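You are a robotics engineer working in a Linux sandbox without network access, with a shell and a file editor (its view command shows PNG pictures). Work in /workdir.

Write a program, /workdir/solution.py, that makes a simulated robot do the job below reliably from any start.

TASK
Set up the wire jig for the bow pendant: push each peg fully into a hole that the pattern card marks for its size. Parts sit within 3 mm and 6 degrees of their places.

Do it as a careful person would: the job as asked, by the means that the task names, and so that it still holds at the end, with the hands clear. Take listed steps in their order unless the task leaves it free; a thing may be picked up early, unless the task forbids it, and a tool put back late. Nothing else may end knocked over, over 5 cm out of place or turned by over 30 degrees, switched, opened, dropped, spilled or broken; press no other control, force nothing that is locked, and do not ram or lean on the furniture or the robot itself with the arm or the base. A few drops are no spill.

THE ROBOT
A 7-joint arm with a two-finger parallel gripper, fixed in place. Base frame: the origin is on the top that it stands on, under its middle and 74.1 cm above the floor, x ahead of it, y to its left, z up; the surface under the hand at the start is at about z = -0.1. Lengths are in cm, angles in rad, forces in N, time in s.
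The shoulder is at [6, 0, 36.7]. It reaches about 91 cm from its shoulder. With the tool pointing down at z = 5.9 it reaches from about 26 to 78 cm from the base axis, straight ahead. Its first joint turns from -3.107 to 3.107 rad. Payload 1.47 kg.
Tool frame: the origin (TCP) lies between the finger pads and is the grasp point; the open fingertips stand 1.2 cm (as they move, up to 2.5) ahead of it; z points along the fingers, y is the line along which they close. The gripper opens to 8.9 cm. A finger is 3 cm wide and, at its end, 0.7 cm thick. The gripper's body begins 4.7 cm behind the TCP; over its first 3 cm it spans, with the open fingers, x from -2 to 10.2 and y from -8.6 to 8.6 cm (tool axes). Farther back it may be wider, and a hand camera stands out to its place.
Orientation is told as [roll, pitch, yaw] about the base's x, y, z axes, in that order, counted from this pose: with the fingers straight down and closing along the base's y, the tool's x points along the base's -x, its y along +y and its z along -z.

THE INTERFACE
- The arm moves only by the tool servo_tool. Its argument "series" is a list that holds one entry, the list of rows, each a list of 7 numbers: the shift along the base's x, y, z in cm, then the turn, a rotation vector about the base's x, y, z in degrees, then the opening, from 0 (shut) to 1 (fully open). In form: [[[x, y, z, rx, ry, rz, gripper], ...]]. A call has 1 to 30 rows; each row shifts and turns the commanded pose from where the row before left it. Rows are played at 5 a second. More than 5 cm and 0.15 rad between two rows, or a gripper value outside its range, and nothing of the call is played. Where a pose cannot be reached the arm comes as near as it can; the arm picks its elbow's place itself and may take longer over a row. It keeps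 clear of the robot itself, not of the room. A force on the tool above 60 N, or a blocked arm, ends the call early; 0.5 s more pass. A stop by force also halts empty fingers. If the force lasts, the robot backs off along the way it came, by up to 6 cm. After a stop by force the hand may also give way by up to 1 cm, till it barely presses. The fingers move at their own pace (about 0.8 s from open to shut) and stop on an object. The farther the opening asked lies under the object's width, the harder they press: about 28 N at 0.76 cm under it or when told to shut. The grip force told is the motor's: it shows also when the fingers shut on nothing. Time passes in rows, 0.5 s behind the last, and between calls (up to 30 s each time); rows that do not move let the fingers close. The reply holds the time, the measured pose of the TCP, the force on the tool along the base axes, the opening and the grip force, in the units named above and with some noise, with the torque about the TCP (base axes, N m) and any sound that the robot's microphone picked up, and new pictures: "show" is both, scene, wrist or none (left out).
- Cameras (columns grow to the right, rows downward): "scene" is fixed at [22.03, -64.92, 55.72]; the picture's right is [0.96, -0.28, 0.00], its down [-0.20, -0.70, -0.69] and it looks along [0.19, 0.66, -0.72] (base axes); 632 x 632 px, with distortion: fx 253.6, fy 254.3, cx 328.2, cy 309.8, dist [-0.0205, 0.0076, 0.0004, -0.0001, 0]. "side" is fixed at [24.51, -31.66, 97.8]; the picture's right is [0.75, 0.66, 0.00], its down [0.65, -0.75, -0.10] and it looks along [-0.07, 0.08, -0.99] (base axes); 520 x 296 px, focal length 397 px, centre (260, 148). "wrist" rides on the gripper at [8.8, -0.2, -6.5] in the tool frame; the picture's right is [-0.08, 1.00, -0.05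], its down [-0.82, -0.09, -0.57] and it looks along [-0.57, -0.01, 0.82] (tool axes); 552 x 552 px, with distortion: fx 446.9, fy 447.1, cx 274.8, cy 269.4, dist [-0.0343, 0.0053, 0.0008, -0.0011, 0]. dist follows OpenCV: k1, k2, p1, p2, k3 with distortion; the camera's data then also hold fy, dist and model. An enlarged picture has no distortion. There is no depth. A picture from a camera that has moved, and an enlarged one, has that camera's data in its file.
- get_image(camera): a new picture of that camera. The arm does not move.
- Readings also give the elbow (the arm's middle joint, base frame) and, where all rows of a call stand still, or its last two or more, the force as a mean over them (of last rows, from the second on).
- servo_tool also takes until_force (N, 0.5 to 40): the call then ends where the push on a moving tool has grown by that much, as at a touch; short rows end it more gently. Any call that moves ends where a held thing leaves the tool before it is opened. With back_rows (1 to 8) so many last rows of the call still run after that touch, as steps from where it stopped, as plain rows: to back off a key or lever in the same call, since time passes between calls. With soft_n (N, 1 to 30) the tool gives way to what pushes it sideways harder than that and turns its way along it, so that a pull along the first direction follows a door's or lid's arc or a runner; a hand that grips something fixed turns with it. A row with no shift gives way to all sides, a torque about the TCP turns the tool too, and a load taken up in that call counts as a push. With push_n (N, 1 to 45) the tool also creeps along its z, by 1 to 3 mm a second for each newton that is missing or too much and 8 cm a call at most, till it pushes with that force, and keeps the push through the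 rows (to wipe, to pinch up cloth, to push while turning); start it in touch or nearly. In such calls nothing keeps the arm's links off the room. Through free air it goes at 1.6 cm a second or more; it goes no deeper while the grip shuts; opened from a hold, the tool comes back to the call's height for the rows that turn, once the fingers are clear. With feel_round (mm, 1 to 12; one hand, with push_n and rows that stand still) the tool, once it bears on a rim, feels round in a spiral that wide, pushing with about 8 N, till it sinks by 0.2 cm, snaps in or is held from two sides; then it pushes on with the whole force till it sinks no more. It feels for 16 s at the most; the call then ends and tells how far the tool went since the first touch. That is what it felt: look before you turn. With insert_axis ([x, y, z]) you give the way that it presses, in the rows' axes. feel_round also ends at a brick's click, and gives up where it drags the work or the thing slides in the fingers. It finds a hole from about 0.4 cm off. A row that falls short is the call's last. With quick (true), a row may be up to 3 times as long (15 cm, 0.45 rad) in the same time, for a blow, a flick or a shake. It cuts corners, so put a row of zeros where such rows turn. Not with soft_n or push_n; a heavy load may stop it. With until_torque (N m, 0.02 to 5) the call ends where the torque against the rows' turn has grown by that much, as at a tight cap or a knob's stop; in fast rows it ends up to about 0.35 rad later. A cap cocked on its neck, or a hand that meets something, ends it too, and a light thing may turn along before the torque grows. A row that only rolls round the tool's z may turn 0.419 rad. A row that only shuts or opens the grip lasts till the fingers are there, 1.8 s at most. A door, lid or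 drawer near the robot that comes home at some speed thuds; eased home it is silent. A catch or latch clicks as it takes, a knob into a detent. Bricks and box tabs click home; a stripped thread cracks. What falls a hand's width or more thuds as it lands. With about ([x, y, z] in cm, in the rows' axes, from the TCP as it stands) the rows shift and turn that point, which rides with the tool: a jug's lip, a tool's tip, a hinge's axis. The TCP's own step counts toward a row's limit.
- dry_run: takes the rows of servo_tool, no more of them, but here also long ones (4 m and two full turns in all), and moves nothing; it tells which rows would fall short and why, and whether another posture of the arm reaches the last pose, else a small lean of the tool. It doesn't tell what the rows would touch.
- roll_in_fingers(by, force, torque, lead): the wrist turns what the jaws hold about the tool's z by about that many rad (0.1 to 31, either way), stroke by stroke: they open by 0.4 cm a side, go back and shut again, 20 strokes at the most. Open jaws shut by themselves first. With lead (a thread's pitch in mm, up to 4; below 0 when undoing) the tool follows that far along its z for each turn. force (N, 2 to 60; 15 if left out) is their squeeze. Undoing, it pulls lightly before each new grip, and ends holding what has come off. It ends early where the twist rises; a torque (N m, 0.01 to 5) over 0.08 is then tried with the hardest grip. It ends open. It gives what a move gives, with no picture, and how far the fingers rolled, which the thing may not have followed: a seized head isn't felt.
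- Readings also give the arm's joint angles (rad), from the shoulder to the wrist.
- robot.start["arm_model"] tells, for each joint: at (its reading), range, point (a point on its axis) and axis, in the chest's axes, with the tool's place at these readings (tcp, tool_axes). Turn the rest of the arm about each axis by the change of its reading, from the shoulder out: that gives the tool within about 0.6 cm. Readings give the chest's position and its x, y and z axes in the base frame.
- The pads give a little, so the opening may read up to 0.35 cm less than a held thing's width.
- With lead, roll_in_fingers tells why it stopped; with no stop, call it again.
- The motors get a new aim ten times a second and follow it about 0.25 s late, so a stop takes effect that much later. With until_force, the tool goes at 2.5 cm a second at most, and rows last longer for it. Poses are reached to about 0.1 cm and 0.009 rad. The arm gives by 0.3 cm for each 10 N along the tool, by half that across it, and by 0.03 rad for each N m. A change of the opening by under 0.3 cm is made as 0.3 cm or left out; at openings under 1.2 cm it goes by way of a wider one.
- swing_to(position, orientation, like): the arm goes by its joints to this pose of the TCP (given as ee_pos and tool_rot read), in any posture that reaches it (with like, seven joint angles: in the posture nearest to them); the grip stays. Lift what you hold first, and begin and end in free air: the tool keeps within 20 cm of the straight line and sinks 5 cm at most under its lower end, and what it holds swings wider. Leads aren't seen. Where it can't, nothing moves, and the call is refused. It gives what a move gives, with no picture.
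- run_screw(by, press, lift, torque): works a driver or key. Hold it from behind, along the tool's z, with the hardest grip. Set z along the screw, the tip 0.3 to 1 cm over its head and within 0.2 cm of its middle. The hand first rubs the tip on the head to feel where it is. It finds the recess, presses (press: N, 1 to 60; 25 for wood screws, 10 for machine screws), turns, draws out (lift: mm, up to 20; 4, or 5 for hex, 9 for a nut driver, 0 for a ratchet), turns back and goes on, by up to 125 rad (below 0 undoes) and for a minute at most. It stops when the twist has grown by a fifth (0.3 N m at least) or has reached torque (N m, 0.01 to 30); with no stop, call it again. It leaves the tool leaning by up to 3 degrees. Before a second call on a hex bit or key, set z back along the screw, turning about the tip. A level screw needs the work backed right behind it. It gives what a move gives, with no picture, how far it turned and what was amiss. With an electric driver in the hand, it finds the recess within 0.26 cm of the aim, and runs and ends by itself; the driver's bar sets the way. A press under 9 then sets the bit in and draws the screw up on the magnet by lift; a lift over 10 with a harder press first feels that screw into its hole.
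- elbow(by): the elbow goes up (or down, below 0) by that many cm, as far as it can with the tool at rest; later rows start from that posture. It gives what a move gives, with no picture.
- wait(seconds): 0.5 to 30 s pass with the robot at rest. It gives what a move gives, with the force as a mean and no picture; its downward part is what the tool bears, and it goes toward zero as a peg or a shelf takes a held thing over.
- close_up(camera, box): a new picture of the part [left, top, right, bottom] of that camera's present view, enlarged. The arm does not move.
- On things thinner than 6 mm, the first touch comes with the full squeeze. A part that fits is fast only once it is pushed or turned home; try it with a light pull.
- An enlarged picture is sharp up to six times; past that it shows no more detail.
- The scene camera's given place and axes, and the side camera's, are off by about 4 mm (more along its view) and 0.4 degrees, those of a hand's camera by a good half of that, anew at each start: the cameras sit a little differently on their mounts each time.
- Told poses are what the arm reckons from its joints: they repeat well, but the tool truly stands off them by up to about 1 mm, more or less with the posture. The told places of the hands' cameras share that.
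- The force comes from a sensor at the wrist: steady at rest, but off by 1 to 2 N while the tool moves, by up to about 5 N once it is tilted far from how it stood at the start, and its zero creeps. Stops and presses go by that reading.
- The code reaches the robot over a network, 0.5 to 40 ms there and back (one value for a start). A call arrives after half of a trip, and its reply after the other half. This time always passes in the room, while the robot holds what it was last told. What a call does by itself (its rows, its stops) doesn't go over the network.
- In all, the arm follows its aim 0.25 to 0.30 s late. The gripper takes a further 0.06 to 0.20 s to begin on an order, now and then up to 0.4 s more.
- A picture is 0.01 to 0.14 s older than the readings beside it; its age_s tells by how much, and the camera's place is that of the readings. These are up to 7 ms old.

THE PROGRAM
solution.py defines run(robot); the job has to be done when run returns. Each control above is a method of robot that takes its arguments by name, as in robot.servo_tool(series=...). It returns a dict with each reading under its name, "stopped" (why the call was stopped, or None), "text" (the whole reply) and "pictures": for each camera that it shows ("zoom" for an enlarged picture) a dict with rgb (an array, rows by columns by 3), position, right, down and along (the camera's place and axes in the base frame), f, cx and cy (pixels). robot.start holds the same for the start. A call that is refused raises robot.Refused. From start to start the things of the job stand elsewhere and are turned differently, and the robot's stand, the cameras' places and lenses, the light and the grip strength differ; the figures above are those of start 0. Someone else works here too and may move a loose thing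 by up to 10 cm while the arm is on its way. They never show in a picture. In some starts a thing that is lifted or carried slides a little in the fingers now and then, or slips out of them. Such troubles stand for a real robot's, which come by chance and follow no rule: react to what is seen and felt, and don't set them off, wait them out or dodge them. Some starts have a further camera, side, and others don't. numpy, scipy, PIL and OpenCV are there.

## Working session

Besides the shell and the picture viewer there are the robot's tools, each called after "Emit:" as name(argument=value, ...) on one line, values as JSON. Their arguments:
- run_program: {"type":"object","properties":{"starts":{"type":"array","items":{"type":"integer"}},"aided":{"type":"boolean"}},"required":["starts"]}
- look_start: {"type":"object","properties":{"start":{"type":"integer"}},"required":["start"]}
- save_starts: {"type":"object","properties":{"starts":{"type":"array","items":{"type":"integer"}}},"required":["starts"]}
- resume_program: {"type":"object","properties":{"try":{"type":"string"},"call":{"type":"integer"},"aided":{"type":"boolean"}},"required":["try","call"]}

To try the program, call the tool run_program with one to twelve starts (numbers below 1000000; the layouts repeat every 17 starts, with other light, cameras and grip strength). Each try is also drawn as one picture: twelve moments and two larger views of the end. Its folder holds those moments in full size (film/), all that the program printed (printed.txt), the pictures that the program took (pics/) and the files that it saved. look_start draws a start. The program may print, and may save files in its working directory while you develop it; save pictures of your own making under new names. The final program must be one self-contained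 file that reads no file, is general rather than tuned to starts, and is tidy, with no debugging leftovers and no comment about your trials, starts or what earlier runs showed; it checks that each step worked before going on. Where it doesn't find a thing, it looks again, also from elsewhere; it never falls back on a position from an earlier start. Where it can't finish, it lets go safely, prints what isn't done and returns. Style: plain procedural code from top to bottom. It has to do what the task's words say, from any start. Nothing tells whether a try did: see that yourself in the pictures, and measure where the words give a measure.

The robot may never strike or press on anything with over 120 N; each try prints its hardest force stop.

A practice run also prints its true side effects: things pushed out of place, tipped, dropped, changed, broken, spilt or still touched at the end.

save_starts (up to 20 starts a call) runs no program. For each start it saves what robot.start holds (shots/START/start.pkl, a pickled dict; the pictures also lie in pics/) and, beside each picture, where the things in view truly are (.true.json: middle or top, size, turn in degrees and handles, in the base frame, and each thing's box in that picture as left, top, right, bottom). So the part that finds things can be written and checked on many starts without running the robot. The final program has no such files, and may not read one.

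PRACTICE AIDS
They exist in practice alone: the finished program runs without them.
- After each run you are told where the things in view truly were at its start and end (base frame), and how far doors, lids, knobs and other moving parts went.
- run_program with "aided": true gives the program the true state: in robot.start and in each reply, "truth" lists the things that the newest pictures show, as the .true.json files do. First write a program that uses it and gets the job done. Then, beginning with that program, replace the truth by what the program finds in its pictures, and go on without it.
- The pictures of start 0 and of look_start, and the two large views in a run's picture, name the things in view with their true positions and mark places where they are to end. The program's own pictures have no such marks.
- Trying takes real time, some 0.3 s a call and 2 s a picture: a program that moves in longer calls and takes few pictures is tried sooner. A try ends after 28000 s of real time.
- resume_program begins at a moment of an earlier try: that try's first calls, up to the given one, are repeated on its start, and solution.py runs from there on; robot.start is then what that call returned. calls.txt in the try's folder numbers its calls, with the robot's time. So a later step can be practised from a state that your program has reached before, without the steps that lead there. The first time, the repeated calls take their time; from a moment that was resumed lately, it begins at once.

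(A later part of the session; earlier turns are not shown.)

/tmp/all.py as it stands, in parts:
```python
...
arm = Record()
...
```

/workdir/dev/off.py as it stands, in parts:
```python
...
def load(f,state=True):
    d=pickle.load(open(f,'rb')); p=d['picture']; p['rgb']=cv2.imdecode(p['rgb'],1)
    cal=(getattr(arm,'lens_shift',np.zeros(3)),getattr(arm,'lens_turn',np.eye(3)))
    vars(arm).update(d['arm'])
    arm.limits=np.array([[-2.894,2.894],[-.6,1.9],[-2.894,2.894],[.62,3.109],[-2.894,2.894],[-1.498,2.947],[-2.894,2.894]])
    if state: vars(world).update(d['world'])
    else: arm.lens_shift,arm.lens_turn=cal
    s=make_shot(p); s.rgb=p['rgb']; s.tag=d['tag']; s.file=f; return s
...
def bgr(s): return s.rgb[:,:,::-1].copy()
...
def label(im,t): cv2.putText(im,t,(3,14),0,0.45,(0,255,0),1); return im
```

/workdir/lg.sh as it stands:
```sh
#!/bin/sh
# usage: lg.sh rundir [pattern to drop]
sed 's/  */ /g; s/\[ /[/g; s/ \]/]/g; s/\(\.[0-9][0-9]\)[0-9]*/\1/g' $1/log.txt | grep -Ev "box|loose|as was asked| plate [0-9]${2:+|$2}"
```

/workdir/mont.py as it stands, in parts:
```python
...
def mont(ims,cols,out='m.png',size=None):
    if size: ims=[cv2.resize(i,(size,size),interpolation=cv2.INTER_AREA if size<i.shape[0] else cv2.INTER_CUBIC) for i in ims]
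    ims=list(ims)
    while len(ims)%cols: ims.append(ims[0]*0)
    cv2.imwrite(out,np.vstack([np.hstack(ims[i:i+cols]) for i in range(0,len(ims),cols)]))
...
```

```bash
cd /workdir; ls runs; ./lg.sh runs/009_start0 | head -150; cat dump.py; cat mont.py
```

```text
002_start0
003_start0
005_start1
006_start0
006_start10
006_start11
006_start12
006_start2
006_start3
006_start4
006_start5
006_start6
006_start7
006_start8
006_start9
007_start0
008_start0
009_start0
[9] calibrated 4 0.39 [0.31 0.18 -0.42] [-0.03 0.26 -0.41] [29.62 -13.7 1.53] 0.97
[9] felt True 1.49 1.53 [-0.2 -0.3 0.]
[9] calibrated 4 0.4 [0.31 0.17 -0.35] [0. 0.26 -0.42] [29.62 -13.7 1.49] 0.97
[12] survey placed 0 0
[29] posture off [-0.11 -0.02 -0.07 1.9 -0.02 1.26 2.71] [0.35 -0.03 -0.52 1.9 -0.03 1.26 2.72]
[34] PICK 2 [14.52 -32.12 1.03] [-0.99 0.13 0.] cost 3.64 seat [-0.6 -0. 2.7] [-0.56 -0. -0.83] [-1.99 0.48 0.1 2.49 1.15 1. -2.75]
[35] glimpse 0.85 0.83 [0.02 0.02 0.02] err [-0.05 0.02 0.03] tilt 90/91
[35] down [0.07 -0.02 -0.02] err [-0.03 0.04 0.03] tilt 90/91
[35] width 2.12 2.14 [-1.28 -1.01 -0.88]
[36] held 0.76 moved [0.01 -0.08 0.01] 0.0
[36] over B8 err [-0.05 -0.13 -0.] tilt 0/2 [-1.08 0.13 0.16 2.77 1.58 0.52 0.44]
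[36] probe B8 [0.02 -0.01 0.74] 0.76 [-0.4 0. 0.]
[36] press B8 14 True [0.05 0.02 -0.06] [-0.8 0. 1.8]
[36] PICK 2 [14.52 -32.12 1.03] [-0.99 0.13 0.] cost 3.56 seat [-0.6 -0. 2.7] [-0.56 -0. -0.83] [-1.99 0.48 0.1 2.49 1.15 1. -2.75]
[37] glimpse 0.02 0.88 [-0.06 0. -0.06] err [-4.65 6.32 -0.27] tilt 90/0
[37] GONE
[40] survey placed 1 1
[52] PICK 0 [23.5 -0.84 0.56] [0.04 -1. 0.] cost 5.35 seat [0.6 0. 2.2] [1. -0. 0.] [-0.18 0.19 0.26 2.76 2.89 -0.2 -1.29]
[53] glimpse 0.65 0.87 [0. 0. 0.15] err [0.09 -0.01 0.06] tilt 90/90
[53] down [-0.08 0.02 0.03] err [0.11 -0.03 0.06] tilt 90/90
[53] width 1.15 1.16 [-0.31 -0.15 -0.08]
[53] no insertion False True
[53] set down 69 False [13.53 -21.52 0.52] [-0.5 -0.86 0.] 1.42 0.49
[56] PICK 0 [13.53 -21.45 0.79] [-0.45 -0.81 -0.36] cost 5.4 seat [0. -0. 2.2] [1. -0. 0.09] [-1.34 0.06 0.02 2.88 0.45 0.45 0.32]
[57] glimpse 0.75 1.0 [0.04 -0.06 -0.31] err [-0.07 0.01 0.45] tilt 111/90
[57] down [-0.02 -0.02 0.01] err [-0.01 0.02 0.04] tilt 90/90
[57] width 1.15 1.16 [0.16 -0.16 0.]
[57] no insertion False True
[57] set down 64 False [5.48 -25.43 0.52] [-0.87 -0.5 0.] 1.29 0.46
[60] PICK 0 [5.68 -25.55 0.96] [-0.74 -0.53 0.42] cost 0.84 seat [-1. 0. 2.3] [0.76 -0. -0.65] [-1.73 0.13 0.02 2.78 0.45 0.47 0.38]
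[61] glimpse 0.04 1.0 [-0.08 0.08 0.08] err [5.5 -7.22 0.28] tilt 65/90
[61] GONE
[64] survey placed 1 1
[81] posture off [-0.17 0.01 -0.02 1.85 -0. 1.27 2.56] [0.24 0.02 -0.44 1.85 0.01 1.28 2.55]
[89] PICK 0 [0.28 -18.33 1.26] [-0.64 -0.53 0.56] cost 1.05 seat [0. -0. 2.3] [-0.21 0. -0.98] [-2.62 0.97 0.56 2.02 2.89 -1.02 0.57]
[90] glimpse 0.65 1.0 [-0.04 0. -0.16] err [0.06 0. 0.52] tilt 56/90
[90] down [0. 0. -0.04] err [0.04 0.01 0.46] tilt 59/90
[90] width 1.15 1.16 [-2.05 -0.53 0.17]
[91] held 0.0 moved [0. 0. 0.] 0.0
[91] over E6 err [-0.43 -0.1 0.23] tilt 0/31 [-1.8 0.32 1. 2.62 2.81 -0.26 -0.78]
[91] probe E6 [-0.08 -0.02 0.1] 0.87 [0.9 0. 0.7]
[92] held 0.0 moved [0. 0. 0.] 0.0
[92] on plate [-0.11 -0.03 0.09] err [-0.5 -0.12 0.2] tilt 0/36
[92] probe E6 [-0.16 -0.04 0.16] 0.87 [1.1 -0.3 0.4]
[93] held 0.0 moved [0. 0. 0.] 0.0
[93] on plate [-0.16 -0.04 0.14] err [-0.58 -0.2 0.3] tilt 0/40
[93] probe E6 [-0.16 -0.02 0.13] 0.87 [1.4 -0.1 0.3]
[93] probe E6 [-0.15 0.01 0.31] 0.87 [1.4 1.3 1.1]
[93] probe E6 [-0.03 -0. 0.91] 0.87 [-0.6 -0.3 -0.1]
[93] press E6 14 True [0. -0.02 -0.86] [-1.2 -0.2 2.4]
[96] survey placed 1 1
[108] PICK 0 [25.97 -15.32 2.1] [0.96 0.27 0.] cost 5.18 seat [0. 0. 2.1] [-1. 0. 0.] [-0.88 0.3 0.3 2.5 2.89 -0.36 -0.64]
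[109] glimpse 0.73 1.0 [0.04 0. -0.04] err [-0.05 -0.04 0.] tilt 90/90
[109] down [0.03 -0.08 -0.04] err [-0.03 -0.04 -0.02] tilt 90/90
[109] width 1.15 1.16 [-0.55 -0.53 0.18]
[109] no insertion False True
[109] set down 77 False [17.48 -25.58 0.52] [-0.87 -0.5 -0.] 1.26 0.46
[112] PICK 0 [17.44 -25.67 0.56] [-0.87 -0.49 0.] cost 3.19 seat [-0.8 -0. 2.7] [-0.5 0. -0.87] [-2.52 1.39 0.89 1.85 2.89 -1.01 1.03]
[113] glimpse 0.73 1.0 [0. -0.04 -0.08] err [0.02 -0.05 0.06] tilt 90/90
[113] down [0.01 0. 0.01] err [0.02 -0.05 0.03] tilt 90/90
[113] width 1.15 1.16 [-2.6 -1.08 -0.22]
[113] REFUSED it found no way there; nothing moved [-1.6 0.02 0.56 2.46 1.31 0.15 1.95] [-2.09 0.62 1.05 2.15 2.15 -0.57 1.79]
[113] no insertion True False
[113] set down 73 True [13.39 -33.54 1.78] [0. 0. 1.] 1.08 0.14
[113] REFUSED it found no way there; nothing moved [-1.93 0.39 0.6 2.34 1.71 -0.02 1.07] [-2.14 0.54 1.09 2.08 2.38 -0.62 1.58]
[115] posture off [-1.24 0.02 0.01 2.73 0.21 0.57 -2.73] [-0.92 0.02 -0.3 2.72 0.23 0.57 -2.74]
[116] PICK 0 [17.47 -25.65 0.58] [-0.87 -0.49 -0.] cost 3.05 seat [-0.6 0. 2.9] [-0.56 -0. -0.83] [-2.51 1.32 0.88 1.9 2.89 -0.96 1.05]
[117] glimpse 0.77 1.0 [-0.04 -0.04 -0.07] err [0.05 -0.03 0.08] tilt 90/90
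[117] down [0.04 0.03 -0.05] err [0.03 -0.06 0.03] tilt 90/90
[117] width 1.15 1.16 [-2.83 -1.02 -0.01]
[117] REFUSED it found no way there; nothing moved [-1.62 0.02 0.58 2.49 1.37 0.14 1.9] [-2.1 0.61 1.07 2.16 2.16 -0.58 1.78]
[117] no insertion True False
[117] set down 73 True [13.39 -33.54 1.78] [0. -0. 1.] 1.3 0.14
[117] REFUSED it found no way there; nothing moved [-1.81 0.55 0.71 2.13 1.4 0.02 1.14] [-2.1 0.61 1.07 2.16 2.16 -0.58 1.78]
[120] PICK 0 [17.43 -25.67 0.56] [-0.85 -0.52 0.] cost 3.24 seat [-0.8 0. 2.7] [-0.5 -0. -0.87] [-2.49 1.4 0.89 1.82 2.89 -1.04 1.02]
[121] glimpse 0.72 1.0 [0. -0.04 -0.07] err [-0. -0.04 0.06] tilt 90/90
[121] down [0.02 0.07 0.02] err [0. -0.07 0.03] tilt 90/90
[121] width 1.15 1.16 [-2.84 -0.98 0.11]
[121] REFUSED it found no way there; nothing moved [-1.59 0.07 0.6 2.46 1.27 0.13 2.] [-2.08 0.71 1.13 2.14 2.07 -0.59 1.87]
[121] no insertion True False
[121] set down 74 True [13.39 -33.54 1.78] [0. -0. 1.] 1.11 0.14
[121] REFUSED it found no way there; nothing moved [-1.92 0.44 0.64 2.34 1.66 -0.03 1.12] [-2.12 0.63 1.17 2.08 2.29 -0.64 1.68]
[124] PICK 0 [17.42 -25.71 0.72] [-0.81 -0.54 -0.25] cost 5.19 seat [0. 0. 2.3] [0.98 -0. 0.18] [-1.29 0.09 0.15 2.89 0.31 0.18 1.11]
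[125] glimpse 0.83 1.0 [0.03 0. -0.19] err [-0.03 0.02 0.33] tilt 104/90
[125] down [-0.03 0.02 -0.01] err [-0.01 0.02 0.08] tilt 90/90
[125] width 1.15 1.16 [-0.52 -0.16 0.38]
[125] no insertion False True
[125] set down 74 False [9.48 -25.49 0.52] [-0.87 -0.5 -0.] 1.45 0.58
[128] PICK 0 [9.46 -25.41 0.97] [-0.65 -0.42 -0.63] cost 5.74 seat [0.2 0. 2.3] [0.99 0. 0.13] [-1.77 0.24 0.04 2.65 0.6 0.75 0.29]
[129] glimpse 0.44 1.0 [-0.2 -0.16 -0.22] err [-0.06 -0.03 0.74] tilt 129/90
[129] down [0.02 -0.03 -0.02] err [-0.01 -0.03 0.67] tilt 125/90
[129] width 1.15 1.16 [-1.86 -0.09 -0.05]
[129] no insertion False True
[129] set down 67 False [13.39 -33.54 0.52] [-0.87 -0.5 0.] 1.59 0.78
[132] PICK 0 [13.14 -33.64 0.59] [-0.87 -0.49 -0.] cost 3.19 seat [-0.6 0. 2.8] [-0.62 0. -0.79] [-1.85 0.61 0.06 2.16 0.66 1.16 -2.82]
[133] glimpse 0.79 1.0 [0. 0. -0.12] err [0.02 -0.03 0.09] tilt 90/90
[133] down [-0.02 0.06 -0.04] err [0.02 -0.03 0.07] tilt 90/90
[133] width 1.15 1.16 [-2.62 -0.83 -0.01]
[133] STOP stopped in row 5: the held thing left the tool; the commanded pose is now the measured one
[133] LOST 0.32
[136] survey placed 0 0
[148] press B8 14 True [-0.06 -0.06 -0.09] [-0.3 0.3 1.6]
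[151] PICK 1 [39.82 2.8 0.68] [1. 0.04 0.] cost 5.89 seat [-0. -0. 2.3] [-1. -0. -0.] [-0.02 0.21 0.09 2.68 0.51 0.27 2.68]
[152] glimpse 0.62 0.96 [0. -0.08 0.04] err [-0.02 -0.02 -0.02] tilt 90/90
[152] down [-0.04 0.07 0.02] err [0.01 -0.06 -0.04] tilt 90/90
[152] width 1.57 1.55 [-1.06 -0.34 0.32]
[152] no insertion False True
[152] set down 67 False [13.52 -21.55 0.71] [-0.86 -0.5 -0.] 1.76 0.47
[152] STOP the held thing left the tool; the commanded pose is now the measured one
[152] SWING STOPPED the held thing left the tool; the commanded pose is now the measured one
[152] LOST 0.79
[155] survey placed 1 1
[180] PICK 2 [32.94 14.39 0.97] [-0.09 1. 0.] cost 5.1 seat [0. 0. 2.3] [-1. -0. 0.] [0.49 0.13 -0. 2.83 -0. 0.19 1.98]
[181] glimpse 0.73 1.0 [0. 0.04 0.04] err [0.08 -0.04 -0.03] tilt 90/91
[181] down [-0.03 0.03 0.02] err [0.08 -0.02 0.02] tilt 90/91
[181] width 2.12 2.14 [-0.31 -0.1 -0.15]
[181] no insertion False True
[181] set down 104 False [13.53 -21.54 1.] [-0.87 -0.5 -0.] 1.85 0.38
[187] survey placed 1 1
[209] PICK 2 [13.46 -21.56 1.04] [-0.87 -0.5 0.] cost 2.26 seat [-0. -0. 2.7] [-0.67 0. -0.74] [-2.6 1.11 0.82 2.12 2.89 -0.84 0.98]
[210] glimpse 0.87 1.0 [0. -0.04 -0.] err [-0.06 -0.04 0.04] tilt 90/91
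[210] down [-0.01 0.05 0.02] err [-0.06 -0.07 0.04] tilt 90/91
[210] width 2.09 2.14 [-2.76 -0.55 -0.64]
[210] REFUSED it found no way there; nothing moved [-2.66 0.74 1.76 2.85 2.89 -0.15 -0.98] [-2.66 0.94 1.32 2.5 2.84 -0.5 0.06]
[210] no insertion True False
[210] set down 98 True [2.06 26.61 1.78] [0. -0. 1.] inf inf
[213] PICK 2 [13.43 -21.49 1.04] [-0.87 -0.49 0.] cost 2.25 seat [0. -0. 2.7] [-0.67 -0. -0.74] [-2.6 1.11 0.82 2.12 2.89 -0.84 0.98]
[214] glimpse 0.85 1.0 [-0.04 -0.04 -0.04] err [0.01 0.03 0.04] tilt 90/91
[214] down [-0.1 -0. 0.05] err [0.01 0. 0.04] tilt 90/91
[214] width 2.09 2.14 [-2.8 -0.26 -0.46]
[214] REFUSED it found no way there; nothing moved [-2.66 0.74 1.75 2.85 2.89 -0.16 -0.98] [-2.65 0.94 1.31 2.49 2.85 -0.5 0.06]
[214] no insertion True False
[214] set down 98 True [2.06 26.61 1.78] [0. 0. 1.] inf inf
[220] survey placed 1 1
[242] PICK 2 [13.49 -21.42 1.04] [-0.87 -0.49 0.] cost 2.26 seat [0. -0. 2.7] [-0.67 0. -0.74] [-2.61 1.11 0.82 2.13 2.89 -0.83 0.98]
[243] glimpse 0.87 1.0 [0. 0. -0.06] err [-0.02 -0. 0.04] tilt 90/91
[243] down [0.01 -0.05 -0.04] err [-0.02 -0. 0.04] tilt 90/91
[243] width 2.09 2.14 [-3.08 -0.16 -0.68]
[243] REFUSED it found no way there; nothing moved [-2.66 0.72 1.78 2.85 2.89 -0.15 -0.95] [-2.65 0.94 1.33 2.49 2.84 -0.51 0.07]
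[243] no insertion True False
[243] set down 100 True [2.09 30.57 1.78] [0. 0. 1.] inf inf
[246] PICK 2 [13.71 -21.3 1.4] [-0.73 -0.4 0.55] cost 0.82 seat [1. 0. 2.2] [-0.65 0. -0.76] [-2.26 0.51 0.78 2.48 2.89 -0.42 1.34]
[247] glimpse 0.66 1.0 [-0.09 -0.05 -0.01] err [0.13 0.07 0.16] tilt 56/91
[247] down [0. 0.02 0.06] err [-0.01 0.01 0.09] tilt 48/91
[247] width 2.09 2.14 [-1.58 0.4 -0.63]
[248] held 0.53 moved [0.1 -0.07 0.09] -5.32
[248] over B2 err [0.19 -0.13 0.07] tilt 5/36 [-0.48 0.38 0.03 2.36 0.24 1.08 0.15]
[248] probe B2 [0.03 -0.04 0.13] 0.87 [-1.6 0.3 1.3]
[249] held 0.56 moved [-0.02 -0.02 -0.02] -1.89
[249] on plate [0.14 -0.15 0.08] err [0.32 -0.26 0.2] tilt 1/43
import pickle,json,sys,glob,math
def truth(i):
    seen={}
    for f in sorted(glob.glob(f'shots/{i}/pics/*.true.json')):
        for th in json.load(open(f))['things']:
            seen[(th['name'],tuple(th['centre']))]=th
    return list(seen.values())
if __name__=='__main__':
  for i in map(int,sys.argv[1:]):
    s=pickle.load(open(f'shots/{i}/start.pkl','rb'))
    print('==',i,s['ee_pos'],s['joint angles'],list(s['pictures']))
    p=[]
    for th in truth(i):
        if th['name'].endswith(' peg'):
            c=th['centre']
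            p.append(f"{th['name'][0]}({c[0]:.0f},{c[1]:.0f},{c[2]:.1f}|r{math.hypot(c[0]-6,c[1]):.0f}"+(f" t{th['tilt']}" if th['tilt'] else '')+')')
        elif 'brooch' not in th['name']: print('  ',th['name'][:12].ljust(12),th['centre'],th['size'],th['yaw'])
    print('  ',len(p),' '.join(p))
import sys,cv2,numpy as np
def mont(ims,cols,out='m.png',size=None):
    if size: ims=[cv2.resize(i,(size,size),interpolation=cv2.INTER_AREA if size<i.shape[0] else cv2.INTER_CUBIC) for i in ims]
    ims=list(ims)
    while len(ims)%cols: ims.append(ims[0]*0)
    cv2.imwrite(out,np.vstack([np.hstack(ims[i:i+cols]) for i in range(0,len(ims),cols)]))
if __name__=='__main__':
    mont([cv2.imread(f) for f in sys.argv[3:]],int(sys.argv[1]),size=int(sys.argv[2]))
```

View /workdir/start0/pics/000_scene.png

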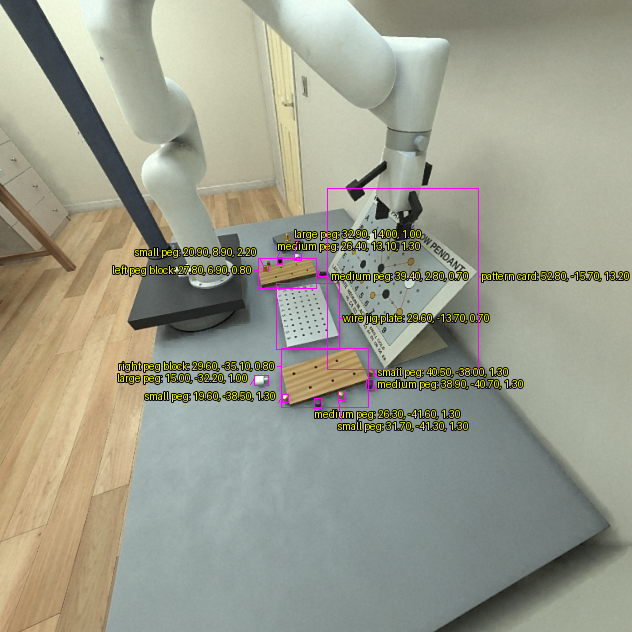

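```bash
cd /workdir; ./lg.sh runs/009_start0 "REFUSED|glimpse" | tail -n +130 | cut -c1-170 | head -150
```

```text
[250] probe B2 [0.01 -0.05 -0.01] 0.87 [-1.7 0.1 1.5]
[250] probe B2 [-0.06 0.06 -0.02] 0.87 [-1.8 0.1 1.3]
[250] probe B2 [-0.01 0.04 -0.01] 0.87 [-1.6 -0.2 1.7]
[250] INSERT FAILED
[250] set down 99 True [42.11 14.15 1.78] [0. 0. 1.] 1.31 0.1
[253] PICK 2 [42.26 13.34 1.42] [0.06 -0.7 0.71] cost 0.44 seat [-1. -0. 2.2] [0.71 -0. -0.71] [0.33 0.27 0. 2.56 -0. 0.31 1.82]
[254] down [-0.01 0.03 0.] err [0.03 -0.05 -0.01] tilt 46/45
[254] width 2.12 2.14 [-1.09 0. -0.31]
[254] no insertion True False
[254] set down 94 True [50.16 18.05 1.78] [0. 0. 1.] 1.26 0.12
[254] posture off [0.01 -0.03 0.26 2.69 -0.17 0.09 0.93] [0.3 -0.03 -0.05 2.69 -0.21 0.09 0.96]
[257] PICK 2 [42.29 13.26 1.45] [0.06 -0.71 0.7] cost 0.43 seat [-1. -0. 2.2] [0.71 -0. -0.7] [0.33 0.27 0. 2.56 -0. 0.31 1.81]
[258] down [0.02 0.03 0.03] err [-0.04 -0.04 0.02] tilt 45/45
[258] width 2.12 2.14 [-1.07 0.4 -0.24]
[258] no insertion True False
[258] set down 94 True [46.21 22.1 1.78] [-0. -0. 1.] 1.22 0.1
[261] PICK 2 [42.29 13.26 1.45] [0.06 -0.71 0.7] cost 0.46 seat [1. 0. 2.2] [-0.66 -0. -0.75] [0.28 0.27 0.03 2.57 0.21 0.29 -1.54]
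[262] GONE
[265] survey placed 1 1
[277] PICK 1 [19.15 -23.25 0.75] [0.99 -0.13 0.] cost 5.25 seat [0. -0. 2.3] [-1. -0. 0.07] [-1.42 0.06 0.42 2.97 0.4 0.07 1.87]
[278] down [0.1 0.01 0.] err [0.01 -0.05 0.02] tilt 90/90
[278] width 1.57 1.55 [-0.95 -0.51 -0.09]
[278] no insertion False True
[278] set down 60 False [9.49 -25.5 0.71] [-0.87 -0.5 0.] 1.24 0.43
[281] PICK 1 [9.56 -25.5 0.72] [-0.85 -0.52 0.] cost 2.75 seat [-0.6 0. 2.7] [-0.56 -0. -0.83] [-2.58 1.3 0.8 1.8 2.89 -1.12 0.89]
[282] down [-0.02 0. 0.08] err [0.04 -0.05 -0.01] tilt 90/90
[282] width 1.51 1.55 [-2.84 -0.89 -0.37]
[282] no insertion True False
[282] set down 55 True [9.36 -37.5 1.78] [-0. 0. 1.] 1.33 0.16
[285] PICK 1 [9.56 -25.5 0.72] [-0.85 -0.52 0.] cost 2.73 seat [-0.6 0. 2.7] [-0.56 -0. -0.83] [-2.58 1.3 0.8 1.8 2.89 -1.12 0.89]
[286] GONE
[289] survey placed 1 1
[314] PICK 1 [38.89 -40.71 1.75] [-0. -0. 1.] cost 0.3 seat [1. -0. 2.] [0. 0. -1.] [-0.9 0.59 -0. 1.99 -0. 0.57 -2.47]
[315] down [-0. 0. 0.09] err [-0.01 -0.01 0.01] tilt 0/0
[315] width 1.57 1.55 [-0.98 0.21 -0.01]
[316] held 0.83 moved [-0.01 -0.03 -0.] -1.09
[316] over A5 err [0.01 -0.07 -0.06] tilt 1/0 [-0.5 0.1 0.02 2.79 -0. 0.26 -2.58]
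[316] probe A5 [-0.02 0.05 0.87] 0.87 [-0.9 0.3 -0.2]
[316] press A5 14 True [0.01 0.01 -0.08] [-1.2 0.7 0.8]
[316] STOP stopped in row 3: the held thing left the tool; the commanded pose is now the measured one
[316] PICK 0 [40.48 -38.08 1.75] [0. 0. 1.] cost 0.56 seat [1. 0. 2.] [0. 0. -1.] [-0.82 0.56 0. 2.03 -0. 0.54 2.32]
[317] down [0. 0.01 -0.11] err [-0.02 -0.1 0.08] tilt 0/0
[317] width 1.15 1.16 [-1.37 0.15 0.]
[318] held 0.0 moved [0. 0. 0.] 0.0
[318] over A7 err [0.03 -0.06 0.01] tilt 0/0 [-0.57 0.15 0.02 2.72 -0.02 0.27 2.34]
[318] probe A7 [0.02 0.01 0.34] 0.87 [-1.5 0.2 -0.3]
[319] held 0.0 moved [0. 0. 0.] 0.0
[319] on plate [-0.26 -0.07 0.36] err [-0.33 -0.04 0.4] tilt 0/0
[319] probe A7 [-0.08 0.04 -0.39] 0.77 [-1.1 0.2 0.3]
[320] held 0.0 moved [0. 0. 0.] 0.0
[320] on plate [0.27 0.07 -0.37] err [-0.08 -0.01 -0.] tilt 0/0
[320] probe A7 [-0.01 -0.02 0.34] 0.87 [-0.5 0.2 -1.7]
[320] probe A7 [0.08 -0.07 0.16] 0.87 [-1.6 0. -0.1]
[320] probe A7 [0.03 0.03 0.26] 0.87 [-0.8 -0.7 -4.1]
[320] probe A7 [-0.08 0.1 0.36] 0.87 [-0.7 -0.3 -1.6]
[320] probe A7 [-0.1 -0.05 0.2] 0.87 [-0.8 0.4 0.]
[320] probe A7 [-0.02 -0.02 0.03] 0.87 [-1.2 0.5 -0.2]
[320] probe A7 [-0.01 -0.07 0.07] 0.87 [-1.3 0.5 0.]
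[320] INSERT FAILED
[320] set down 84 True [17.48 -25.67 1.78] [0. -0. 1.] 0.95 0.19
[323] PICK 0 [17.67 -25.74 1.82] [0. 0. 1.] cost 0.18 seat [-0. 0. 2.2] [-0.12 0. -0.99] [-1.15 0.08 -0. 2.8 0.05 0.38 0.11]
[324] down [-0.01 -0.02 -0.] err [-0.03 -0.01 0.03] tilt 0/0
[324] width 1.15 1.16 [-1.5 0.27 0.26]
[325] held 0.0 moved [0. 0. 0.] 0.0
[325] over D9 err [-0.05 -0.03 -0.03] tilt 0/0 [-0.79 0.12 -0.02 2.71 0.07 0.44 0.17]
[325] probe D9 [-0.03 -0. 0.38] 0.87 [-0.9 0.5 0.4]
[326] held 0.0 moved [0. 0. 0.] 0.0
[326] on plate [0.2 -0.35 0.4] err [0.26 -0.43 0.4] tilt 1/0
[326] probe D9 [-0.12 0.13 -0.16] 0.87 [-0.6 -0.6 0.]
[327] held 0.0 moved [0. 0. 0.] 0.0
[327] on plate [-0.07 0.12 -0.14] err [0.13 -0.18 0.3] tilt 0/6
[327] probe D9 [0.02 -0.01 -0.04] 0.87 [-1. 0.6 0.1]
[327] probe D9 [0.07 0. -0.16] 0.87 [-2.5 0.4 0.1]
[327] probe D9 [0.07 0.05 -0.01] 0.87 [-1.8 -0.4 -0.7]
[327] probe D9 [-0.03 0.08 0.06] 0.87 [-0.8 0. 0.4]
[327] probe D9 [-0.03 -0.07 -0.01] 0.87 [-0.4 2.7 1.]
[327] probe D9 [-0.05 -0.1 -0.17] 0.87 [-1.5 0.7 0.4]
[327] probe D9 [0.04 -0.02 -0.23] 0.87 [-1.6 0.6 0.6]
[327] INSERT FAILED
[327] set down 84 True [13.52 -21.54 1.78] [0. 0. 1.] 1.03 0.18
[330] PICK 0 [16.14 -19.67 0.64] [0.84 0.52 -0.16] cost 6.48 seat [-0.4 0. 2.4] [0.93 -0. 0.36] [-2.01 0.42 0.75 2.56 2.89 -0.33 1.53]
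[331] down [0.05 0.02 -0.02] err [-0.09 -0.02 -0.02] tilt 90/90
[331] width 1.15 1.16 [-2.09 0.13 -0.61]
[331] no insertion False True
[331] set down 82 False [9.48 -25.5 0.52] [-0.87 -0.5 0.] 1.2 0.4
[334] PICK 0 [16.14 -19.67 0.64] [0.84 0.52 -0.16] cost 6.5 seat [-0.4 0. 2.4] [0.93 -0. 0.36] [-2.01 0.42 0.75 2.56 2.89 -0.33 1.53]
[335] GONE
[338] survey placed 2 2
[355] posture off [-0.17 0.01 -0.02 1.86 -0.01 1.27 2.56] [0.24 0.01 -0.44 1.87 -0. 1.26 2.55]
[360] PICK 1 [9.42 -37.62 1.77] [0. 0. 1.] cost 0.05 seat [0. 0. 2.] [0. 0. -1.] [-1.48 0.25 -0. 2.58 -0. 0.31 2.45]
[361] down [0. 0.01 -0.06] err [0.02 0. 0.01] tilt 0/0
[361] width 1.57 1.55 [-1.38 0.29 -0.68]
[362] held 0.77 moved [-0.01 -0.01 -0.01] -5.72
[362] over D3 err [-0.01 -0.01 -0.09] tilt 6/0 [-0.7 0.26 0.38 2.56 2.85 -0.35 2.56]
[362] probe D3 [-0.03 0.08 0.03] 0.87 [-1.3 0.5 -0.2]
[363] held 0.73 moved [0.01 -0.03 0.01] 0.97
[363] on plate [0.04 0.02 0.07] err [0.1 -0.02 -0.] tilt 0/6
[363] probe D3 [0.07 0.02 0.79] 0.87 [-1.9 0.7 -0.5]
[363] press D3 14 True [0. 0.03 -0.02] [-1.1 -0.2 -0.5]
[366] PICK 0 [20.74 8.88 2.64] [-0. 0. -1.] cost 7.67 seat [-0.4 0. 2.8] [0.57 0. 0.82] [0.53 0.16 0. 2.69 0.01 0.9 0.]
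[367] down [-0.07 -0.07 -0.01] err [-0.13 -0.02 0.83] tilt 180/0
[367] width 1.15 1.16 [-0.15 0.09 0.71]
[367] no insertion False True
[367] set down 83 False [25.34 -49.62 0.52] [1. -0.01 0.] 2.92 0.51
[370] PICK 0 [25.45 -49.87 1.02] [-0.91 -0.13 0.39] cost 0.71 seat [-1. 0. 2.3] [0.78 -0. -0.63] [-1.37 0.61 0.08 2. 0.46 0.55 1.29]
[371] down [-0.03 -0. 0.03] err [0.06 -0.09 0.34] tilt 63/90
[371] width 0.0 1.16 [-1.8 0.47 3.59]
[374] survey placed 3 3
[386] PICK 0 [19.58 -38.59 1.74] [-0. 0. 1.] cost 1.08 seat [0. 0. 2.8] [0. 0. -1.] [-1.23 0.29 -0. 2.47 -0. 0.38 -2.54]
[387] down [-0.09 -0.04 -0.1] err [-0.05 -0.06 0.] tilt 0/0
[387] width 1.15 1.16 [-0.72 0.39 -0.63]
[388] held 0.0 moved [0. 0. 0.] 0.0
[388] over A3 err [-0.05 -0.1 -0.05] tilt 0/3 [-0.36 0.01 0.03 2.87 -0.02 0.26 -2.4]
[388] probe A3 [-0.07 0. 0.23] 0.87 [-0.7 0. -0.6]
[389] held 0.0 moved [0. 0. 0.] 0.0
[389] on plate [-0.09 0.16 0.24] err [-0.08 0.14 0.2] tilt 0/1
[389] probe A3 [0.01 -0.06 -0.01] 0.87 [-0.7 0.2 -0.3]
[390] held 0.0 moved [0. 0. 0.] 0.0
[390] on plate [-0. 0.01 0.01] err [-0.11 0.16 0.2] tilt 0/1
[390] probe A3 [-0.03 -0.06 -0.01] 0.87 [-0.8 0.2 -0.1]
[390] probe A3 [0.02 0.02 -0.07] 0.87 [-0.8 0.4 0.1]
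[390] probe A3 [0.04 0. -0.] 0.87 [-0.8 0.4 -0.1]
[390] probe A3 [-0.07 0.04 0.04] 0.87 [-0.3 0.3 -0.1]
[390] probe A3 [-0.03 0.04 -0.18] 0.87 [-0.7 0.4 0.]
[390] probe A3 [-0.04 0.04 -0.19] 0.87 [-0.3 0.1 0.]
[390] probe A3 [0. 0.01 -0.17] 0.87 [-0.6 0.2 -0.7]
[390] INSERT FAILED
[390] set down 46 True [41.89 14.22 1.78] [-0. -0. 1.] 1.28 0.08
[396] PICK 2 [46.27 22.13 1.76] [0. 0. 1.] cost 0.01 seat [0. 0. 2.] [0. 0. -1.] [0.5 0.43 0. 2.28 -0. 0.44 -0.54]
[397] down [-0.06 -0.04 0.02] err [-0.03 -0.07 0.02] tilt 0/0
[397] width 2.12 2.14 [-0.8 0.44 -0.22]
[397] no insertion True False
[397] set down 43 True [49.89 14.14 1.78] [0. 0. 1.] 1.33 0.4
[397] STOP the held thing left the tool; the commanded pose is now the measured one
[397] SWING STOPPED the held thing left the tool; the commanded pose is now the measured one
[397] LOST 1.37
[400] survey placed 2 2
[422] END not every peg could be found and set 2247.64 496.64
```

```bash
cd /workdir; python3 dump.py $(seq 0 16) | grep -v "anvil\|card\|block" | cut -c1-260
```

```text
== 0 [50.06, -18.57, 28.49] [-0.229, 0.073, -0.173, 2.08, 0.014, 0.99, 2.731] ['scene', 'wrist', 'side']
   wire jig pla [29.6, -13.7, 0.7] [22.4, 14.0, 1.6] -91.0
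   right peg bl [29.6, -35.1, 0.8] [9.4, 18.9, 1.8] -88.0
   left peg blo [27.8, 6.9, 0.8] [9.4, 18.9, 1.8] -88.0
   12 s(21,9,2.2|r17) m(26,13,1.3|r24) s(22,12,1.3|r20) l(33,14,1.0|r30 t91) s(23,-0,0.5|r17 t90) m(39,3,0.7|r34 t90) m(26,-42,1.3|r46) s(32,-41,1.3|r49) l(15,-32,1.0|r33 t91) s(20,-38,1.3|r41) m(39,-41,1.3|r52) s(40,-38,1.3|r51)
== 1 [38.16, -19.36, 31.3] [-1.047, -0.339, 0.468, 2.388, 0.173, 1.065, 2.452] ['scene', 'wrist', 'side']
   wire jig pla [54.6, 20.5, 0.1] [23.3, 14.6, 1.6] 3.0
   11 m(40,26,0.1|r43 t90) s(28,25,0.8|r33) l(27,17,0.8|r27) s(40,23,0.8|r41) m(40,20,0.8|r39) m(69,11,0.8|r64) s(81,29,0.8|r81) l(76,6,0.8|r70) s(82,20,0.8|r78) m(70,7,0.8|r65) s(69,18,0.8|r66)
== 2 [14.61, -43.74, 33.81] [-1.415, -0.084, 0.038, 2.101, 0.003, 1.124, 1.759] ['scene', 'wrist', 'side']
   wire jig pla [27.9, -21.8, 0.7] [23.0, 14.4, 1.6] -90.0
   right peg bl [28.8, -41.6, 0.8] [9.6, 19.4, 1.8] -86.0
   12 s(28,8,0.5|r23 t90) m(29,-8,0.7|r25 t90) s(37,-4,1.3|r31) l(22,-7,1.5|r17 t118) s(25,6,1.3|r20) m(32,-2,2.2|r26) m(19,-48,1.3|r50) s(15,-39,0.5|r40 t90) l(33,-48,1.3|r55) s(40,-45,1.3|r57) m(24,-36,0.7|r40 t90) s(40,-38,1.3|r51)
== 3 [19.82, -36.79, 33.15] [-1.307, -0.257, 0.091, 2.295, 0.024, 1.103, 1.911] ['scene', 'wrist', 'side']
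   wire jig pla [31.5, -14.8, 0.1] [22.7, 14.2, 1.6] -92.0
   right peg bl [29.8, -36.2, 0.2] [9.5, 19.1, 1.8] -2.0
   12 s(24,8,1.6|r20) m(26,-1,0.1|r20 t90) s(26,12,-0.1|r24 t90) l(42,6,0.7|r37) s(35,12,0.7|r32) m(34,-2,0.1|r28 t90) m(41,-32,0.7|r47) s(22,-30,0.7|r34) l(20,-40,0.7|r43) s(40,-37,0.7|r51) m(23,-61,0.7|r63) s(39,-40,0.7|r52)
== 4 [45.29, -14.29, 27.17] [-0.859, -0.117, 0.499, 2.321, 0.07, 0.925, 2.737] ['scene', 'wrist', 'side']
   wire jig pla [24.8, -30.0, 0.6] [21.6, 13.5, 1.5] -88.0
   left peg blo [25.6, -7.7, 0.7] [9.0, 18.2, 1.7] -90.0
   12 s(31,-14,1.2|r29) m(24,-5,2.1|r19) s(34,-2,1.2|r29) l(22,-10,2.1|r18) s(22,-14,1.2|r21) m(36,-9,1.2|r31) m(22,-44,1.2|r46) s(33,-56,1.2|r62) l(28,-43,0.9|r49 t91) s(19,-44,1.2|r46) m(14,-54,1.2|r55) s(23,-56,1.2|r58)
== 5 [45.16, 10.01, 34.4] [1.667, -0.73, -1.138, 2.185, -0.667, 1.368, -2.332] ['scene', 'wrist', 'side']
   wire jig pla [48.6, 30.5, 0.1] [21.4, 13.4, 1.5] 176.0
   left peg blo [26.6, 29.8, 0.2] [8.9, 18.0, 1.7] -3.0
   12 s(20,26,0.7|r30) m(37,35,0.7|r46 t180) s(25,34,1.6|r39) l(34,39,0.4|r48 t91) s(33,30,0.7|r40) m(28,40,0.7|r46) m(75,20,0.1|r72 t90) s(62,24,0.7|r61) l(74,24,0.7|r73) s(64,16,-0.1|r60 t90) m(63,39,0.7|r69) s(63,28,0.7|r64)
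== 6 [21.16, 45.84, 34.03] [1.129, 0.037, 0.126, 1.96, -0.005, 1.145, -1.885] ['scene', 'wrist', 'side']
   wire jig pla [53.1, 21.9, 0.3] [22.1, 13.8, 1.5] -1.0
   steel bench  [13.6, 30.3, 1.0] [9.3, 9.3, 2.8] 55.0
   left peg blo [31.7, 21.9, 0.4] [9.2, 18.6, 1.7] -3.0
   11 s(29,15,1.8|r28) m(26,32,1.0|r38) s(26,27,1.0|r33) l(34,33,0.6|r44 t91) s(34,23,1.8|r36) m(25,14,1.0|r23) m(67,26,1.0|r66) s(75,32,1.0|r76) l(67,11,1.0|r62) m(80,26,1.0|r78) s(71,33,1.0|r73)
== 7 [7.37, -51.56, 28.92] [-1.454, 0.187, -0.096, 1.925, 0.021, 1.03, 1.581] ['scene', 'wrist', 'side']
   wire jig pla [31.4, -35.6, -0.2] [21.3, 13.3, 1.5] 168.0
   right peg bl [10.7, -32.4, -0.1] [8.9, 18.0, 1.7] 175.0
   12 s(55,-29,1.2|r57) m(55,-35,1.2|r60) s(58,-40,0.4|r65) l(46,-38,0.4|r56) s(46,-45,0.4|r60) m(59,-33,0.4|r62) m(14,-21,0.4|r23) s(4,-41,0.4|r41) l(8,-43,0.4|r43) s(15,-44,0.4|r45) m(17,-30,0.4|r32) s(5,-29,0.4|r29)
== 8 [45.48, 4.93, 34.22] [1.499, -0.721, -1.11, 2.213, -0.649, 1.353, -2.466] ['scene', 'wrist', 'side']
   wire jig pla [25.6, 34.1, 0.1] [21.7, 13.6, 1.5] -79.0
   right peg bl [29.2, 15.7, 0.2] [9.1, 18.3, 1.7] 95.0
   12 s(36,64,0.7|r71) m(30,52,0.7|r57) s(23,64,0.7|r66) l(21,55,1.5|r57) s(23,51,0.7|r54) m(37,58,0.1|r66 t90) m(36,10,0.7|r31) s(33,22,-0.1|r35 t90) l(40,10,0.7|r35) s(16,17,-0.1|r20 t90) m(18,11,0.7|r16) s(40,16,0.7|r38)
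== 9 [44.19, 13.73, 30.83] [1.651, -0.541, -1.157, 2.271, -0.543, 1.168, -2.356] ['scene', 'wrist', 'side']
   wire jig pla [31.2, 24.6, 0.5] [21.3, 13.3, 1.5] 91.0
   right peg bl [27.1, 3.8, 0.6] [8.9, 17.9, 1.7] -85.0
   12 s(21,51,1.1|r54) m(32,40,1.1|r48) s(34,53,1.1|r60) l(20,43,2.0|r45) s(21,40,1.1|r42) m(30,52,1.1|r57) m(37,9,1.1|r32) s(26,6,2.0|r20) l(31,6,2.0|r26) s(29,-2,1.1|r23) m(20,9,1.1|r17) s(34,-2,1.1|r28)
== 10 [15.11, -45.08, 25.36] [-1.337, 0.056, -0.035, 2.197, 0.002, 0.885, 1.768] ['scene', 'wrist', 'side']
   wire jig pla [31.5, -27.3, 0.0] [21.8, 13.6, 1.5] -86.0
   right peg bl [29.9, -49.4, 0.1] [9.1, 18.4, 1.7] -91.0
   12 s(39,-2,0.6|r33) m(35,-1,0.6|r29) s(42,-7,0.6|r37) l(28,-1,0.6|r22) s(32,-10,1.5|r28) m(31,-14,0.6|r28) m(32,-56,0.6|r61) s(40,-51,0.6|r62) l(38,-55,0.6|r64) s(40,-44,0.6|r55) m(29,-56,0.6|r60) s(33,-43,0.6|r51)
== 11 [51.67, 13.61, 23.98] [-0.89, 0.377, 1.253, 2.131, -0.45, 0.935, -2.524] ['scene', 'wrist', 'side']
   wire jig pla [29.3, -14.2, 0.4] [22.3, 13.9, 1.5] -92.0
   steel bench  [33.8, 22.7, 0.9] [9.0, 9.0, 2.7] -107.0
   12 s(26,0,1.0|r20) m(22,12,1.0|r21) s(30,13,1.0|r28) l(23,4,1.9|r18) s(38,5,1.0|r33) m(36,13,1.0|r33) m(41,-41,1.0|r54) s(31,-42,1.0|r49) l(43,-30,0.7|r47 t45) s(19,-30,1.0|r33) m(18,-38,1.0|r40) s(29,-28,0.2|r36 t90)
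== 12 [25.7, -44.59, 32.4] [-1.157, 0.063, 0.002, 1.976, 0.0, 1.101, 1.986] ['scene', 'wrist', 'side']
   wire jig pla [27.9, -28.7, 0.4] [23.3, 14.6, 1.6] -100.0
   right peg bl [25.9, -49.3, 0.5] [9.7, 19.7, 1.8] -93.0
   12 s(38,-14,1.0|r35) m(33,-2,1.0|r27) s(29,-2,0.2|r23 t90) l(25,-1,1.0|r19) s(38,-11,0.2|r34 t90) m(39,-2,1.0|r33) m(22,-43,1.0|r46) s(37,-49,1.0|r58) l(11,-44,0.7|r45 t91) s(28,-43,1.0|r48) m(20,-55,1.0|r57) s(29,-56,1.0|r61)
== 13 [40.52, -18.94, 28.66] [-1.023, -0.232, 0.499, 2.379, 0.134, 0.972, 2.531] ['scene', 'wrist', 'side']
   wire jig pla [33.2, -32.7, 0.6] [22.2, 13.9, 1.5] -90.0
   left peg blo [31.8, -10.7, 0.7] [9.3, 18.7, 1.7] -88.0
   12 s(25,-5,1.2|r20) m(43,-14,1.2|r40) s(36,-17,1.2|r35) l(31,-4,1.0|r25 t45) s(36,-4,1.2|r30) m(43,-5,1.2|r37) m(22,-55,1.2|r57) s(22,-51,1.2|r54) l(48,-52,0.9|r67 t91) s(29,-61,0.4|r65 t90) m(45,-58,1.2|r70) s(40,-46,0.4|r57 t90)
== 14 [39.99, -30.61, 27.78] [-0.7, 0.017, -0.033, 2.169, 0.0, 0.956, 2.41] ['scene', 'wrist', 'side']
   wire jig pla [27.9, -21.1, -0.1] [23.3, 14.6, 1.6] -91.0
   right peg bl [23.7, -42.8, 0.0] [9.7, 19.7, 1.8] -96.0
   left peg blo [27.9, -1.0, 0.0] [9.7, 19.7, 1.8] -96.0
   12 s(32,-7,0.6|r27) m(40,2,0.6|r34) s(28,-7,0.6|r23) l(25,6,0.2|r20 t91) s(40,-6,-0.3|r35 t90) m(30,5,-0.1|r25 t90) m(18,-36,0.6|r38) s(13,-37,0.6|r38) l(24,-51,0.2|r54 t91) s(35,-40,0.6|r50) m(15,-48,0.6|r49) s(33,-50,0.6|r57)
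== 15 [35.42, -16.5, 28.06] [-1.0, -0.445, 0.464, 2.566, 0.232, 0.991, 2.436] ['scene', 'wrist', 'side']
   wire jig pla [14.1, -32.0, 0.1] [21.9, 13.7, 1.5] -134.0
   steel bench  [40.8, -8.6, 0.6] [8.8, 8.8, 2.6] -147.0
   left peg blo [26.0, -15.0, 0.2] [9.2, 18.5, 1.7] -130.0
   12 s(26,-7,0.7|r21) m(33,-13,0.7|r30) s(22,-20,0.7|r25) l(36,-25,0.4|r39 t91) s(30,-26,0.7|r36) m(18,-17,0.7|r21) m(10,-48,0.1|r48 t90) s(-2,-54,0.7|r55) l(4,-44,0.7|r44) s(8,-46,0.7|r46) m(-11,-42,0.7|r46) s(2,-60,-0.1|r60 t90)
== 16 [22.45, -29.57, 29.95] [-1.141, -0.421, 0.072, 2.531, 0.035, 1.03, 2.049] ['scene', 'wrist', 'side']
   wire jig pla [22.4, -19.4, 0.4] [23.5, 14.7, 1.6] -101.0
   right peg bl [19.7, -41.2, 0.5] [9.8, 19.8, 1.8] -95.0
   left peg blo [23.5, 0.7, 0.5] [9.8, 19.8, 1.8] -95.0
   12 s(31,8,0.2|r27 t90) m(35,3,1.0|r29) s(30,-6,0.2|r25 t90) l(21,7,1.0|r17) s(27,7,1.0|r22) m(34,-6,1.0|r28) m(23,-48,1.0|r51) s(16,-34,1.0|r36) l(30,-36,1.0|r43) s(31,-40,1.0|r47) m(8,-44,0.4|r44 t90) s(40,-45,0.2|r57 t90)
```

```bash
cd /workdir; export OMP_NUM_THREADS=1 OPENBLAS_NUM_THREADS=1; cat > t.py <<'E'
exec(open('dev/off.py').read())
ims=[]
for n in (35,315,317,90,247,361):
    s=load(f'runs/009_start0/k/{n:03d}.pkl')
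    im=bgr(s); im[s.clear<0.5]=(im[s.clear<0.5]*0.6+np.array([0,0,90])).astype(np.uint8)
    ims.append(label(im,f'{n} {s.tag} {arm.width}'))
mont(ims,3)
d=pickle.load(open('runs/009_start0/k/317.pkl','rb')); print([t for t in d['truth'] if 'peg' in t['name']][:2]); print(arm.lens, arm.lens_axes)
E
python3 t.py
```

```text
[{'name': 'small peg', 'centre': [20.9, 8.9, 2.2], 'size': [1.2, 1.2, 2.8], 'yaw': -37.0, 'tilt': 0, 'foot_top_z': [0.8, 3.6]}, {'name': 'medium peg', 'centre': [26.4, 13.1, 1.3], 'size': [1.6, 1.6, 2.8], 'yaw': -143.0, 'tilt': 0, 'foot_top_z': [-0.1, 2.8]}]
[ 8.82 -0.29 -6.41] [[-0.08 -0.82 -0.57]
 [ 1.   -0.1  -0.01]
 [-0.05 -0.57  0.82]]
```

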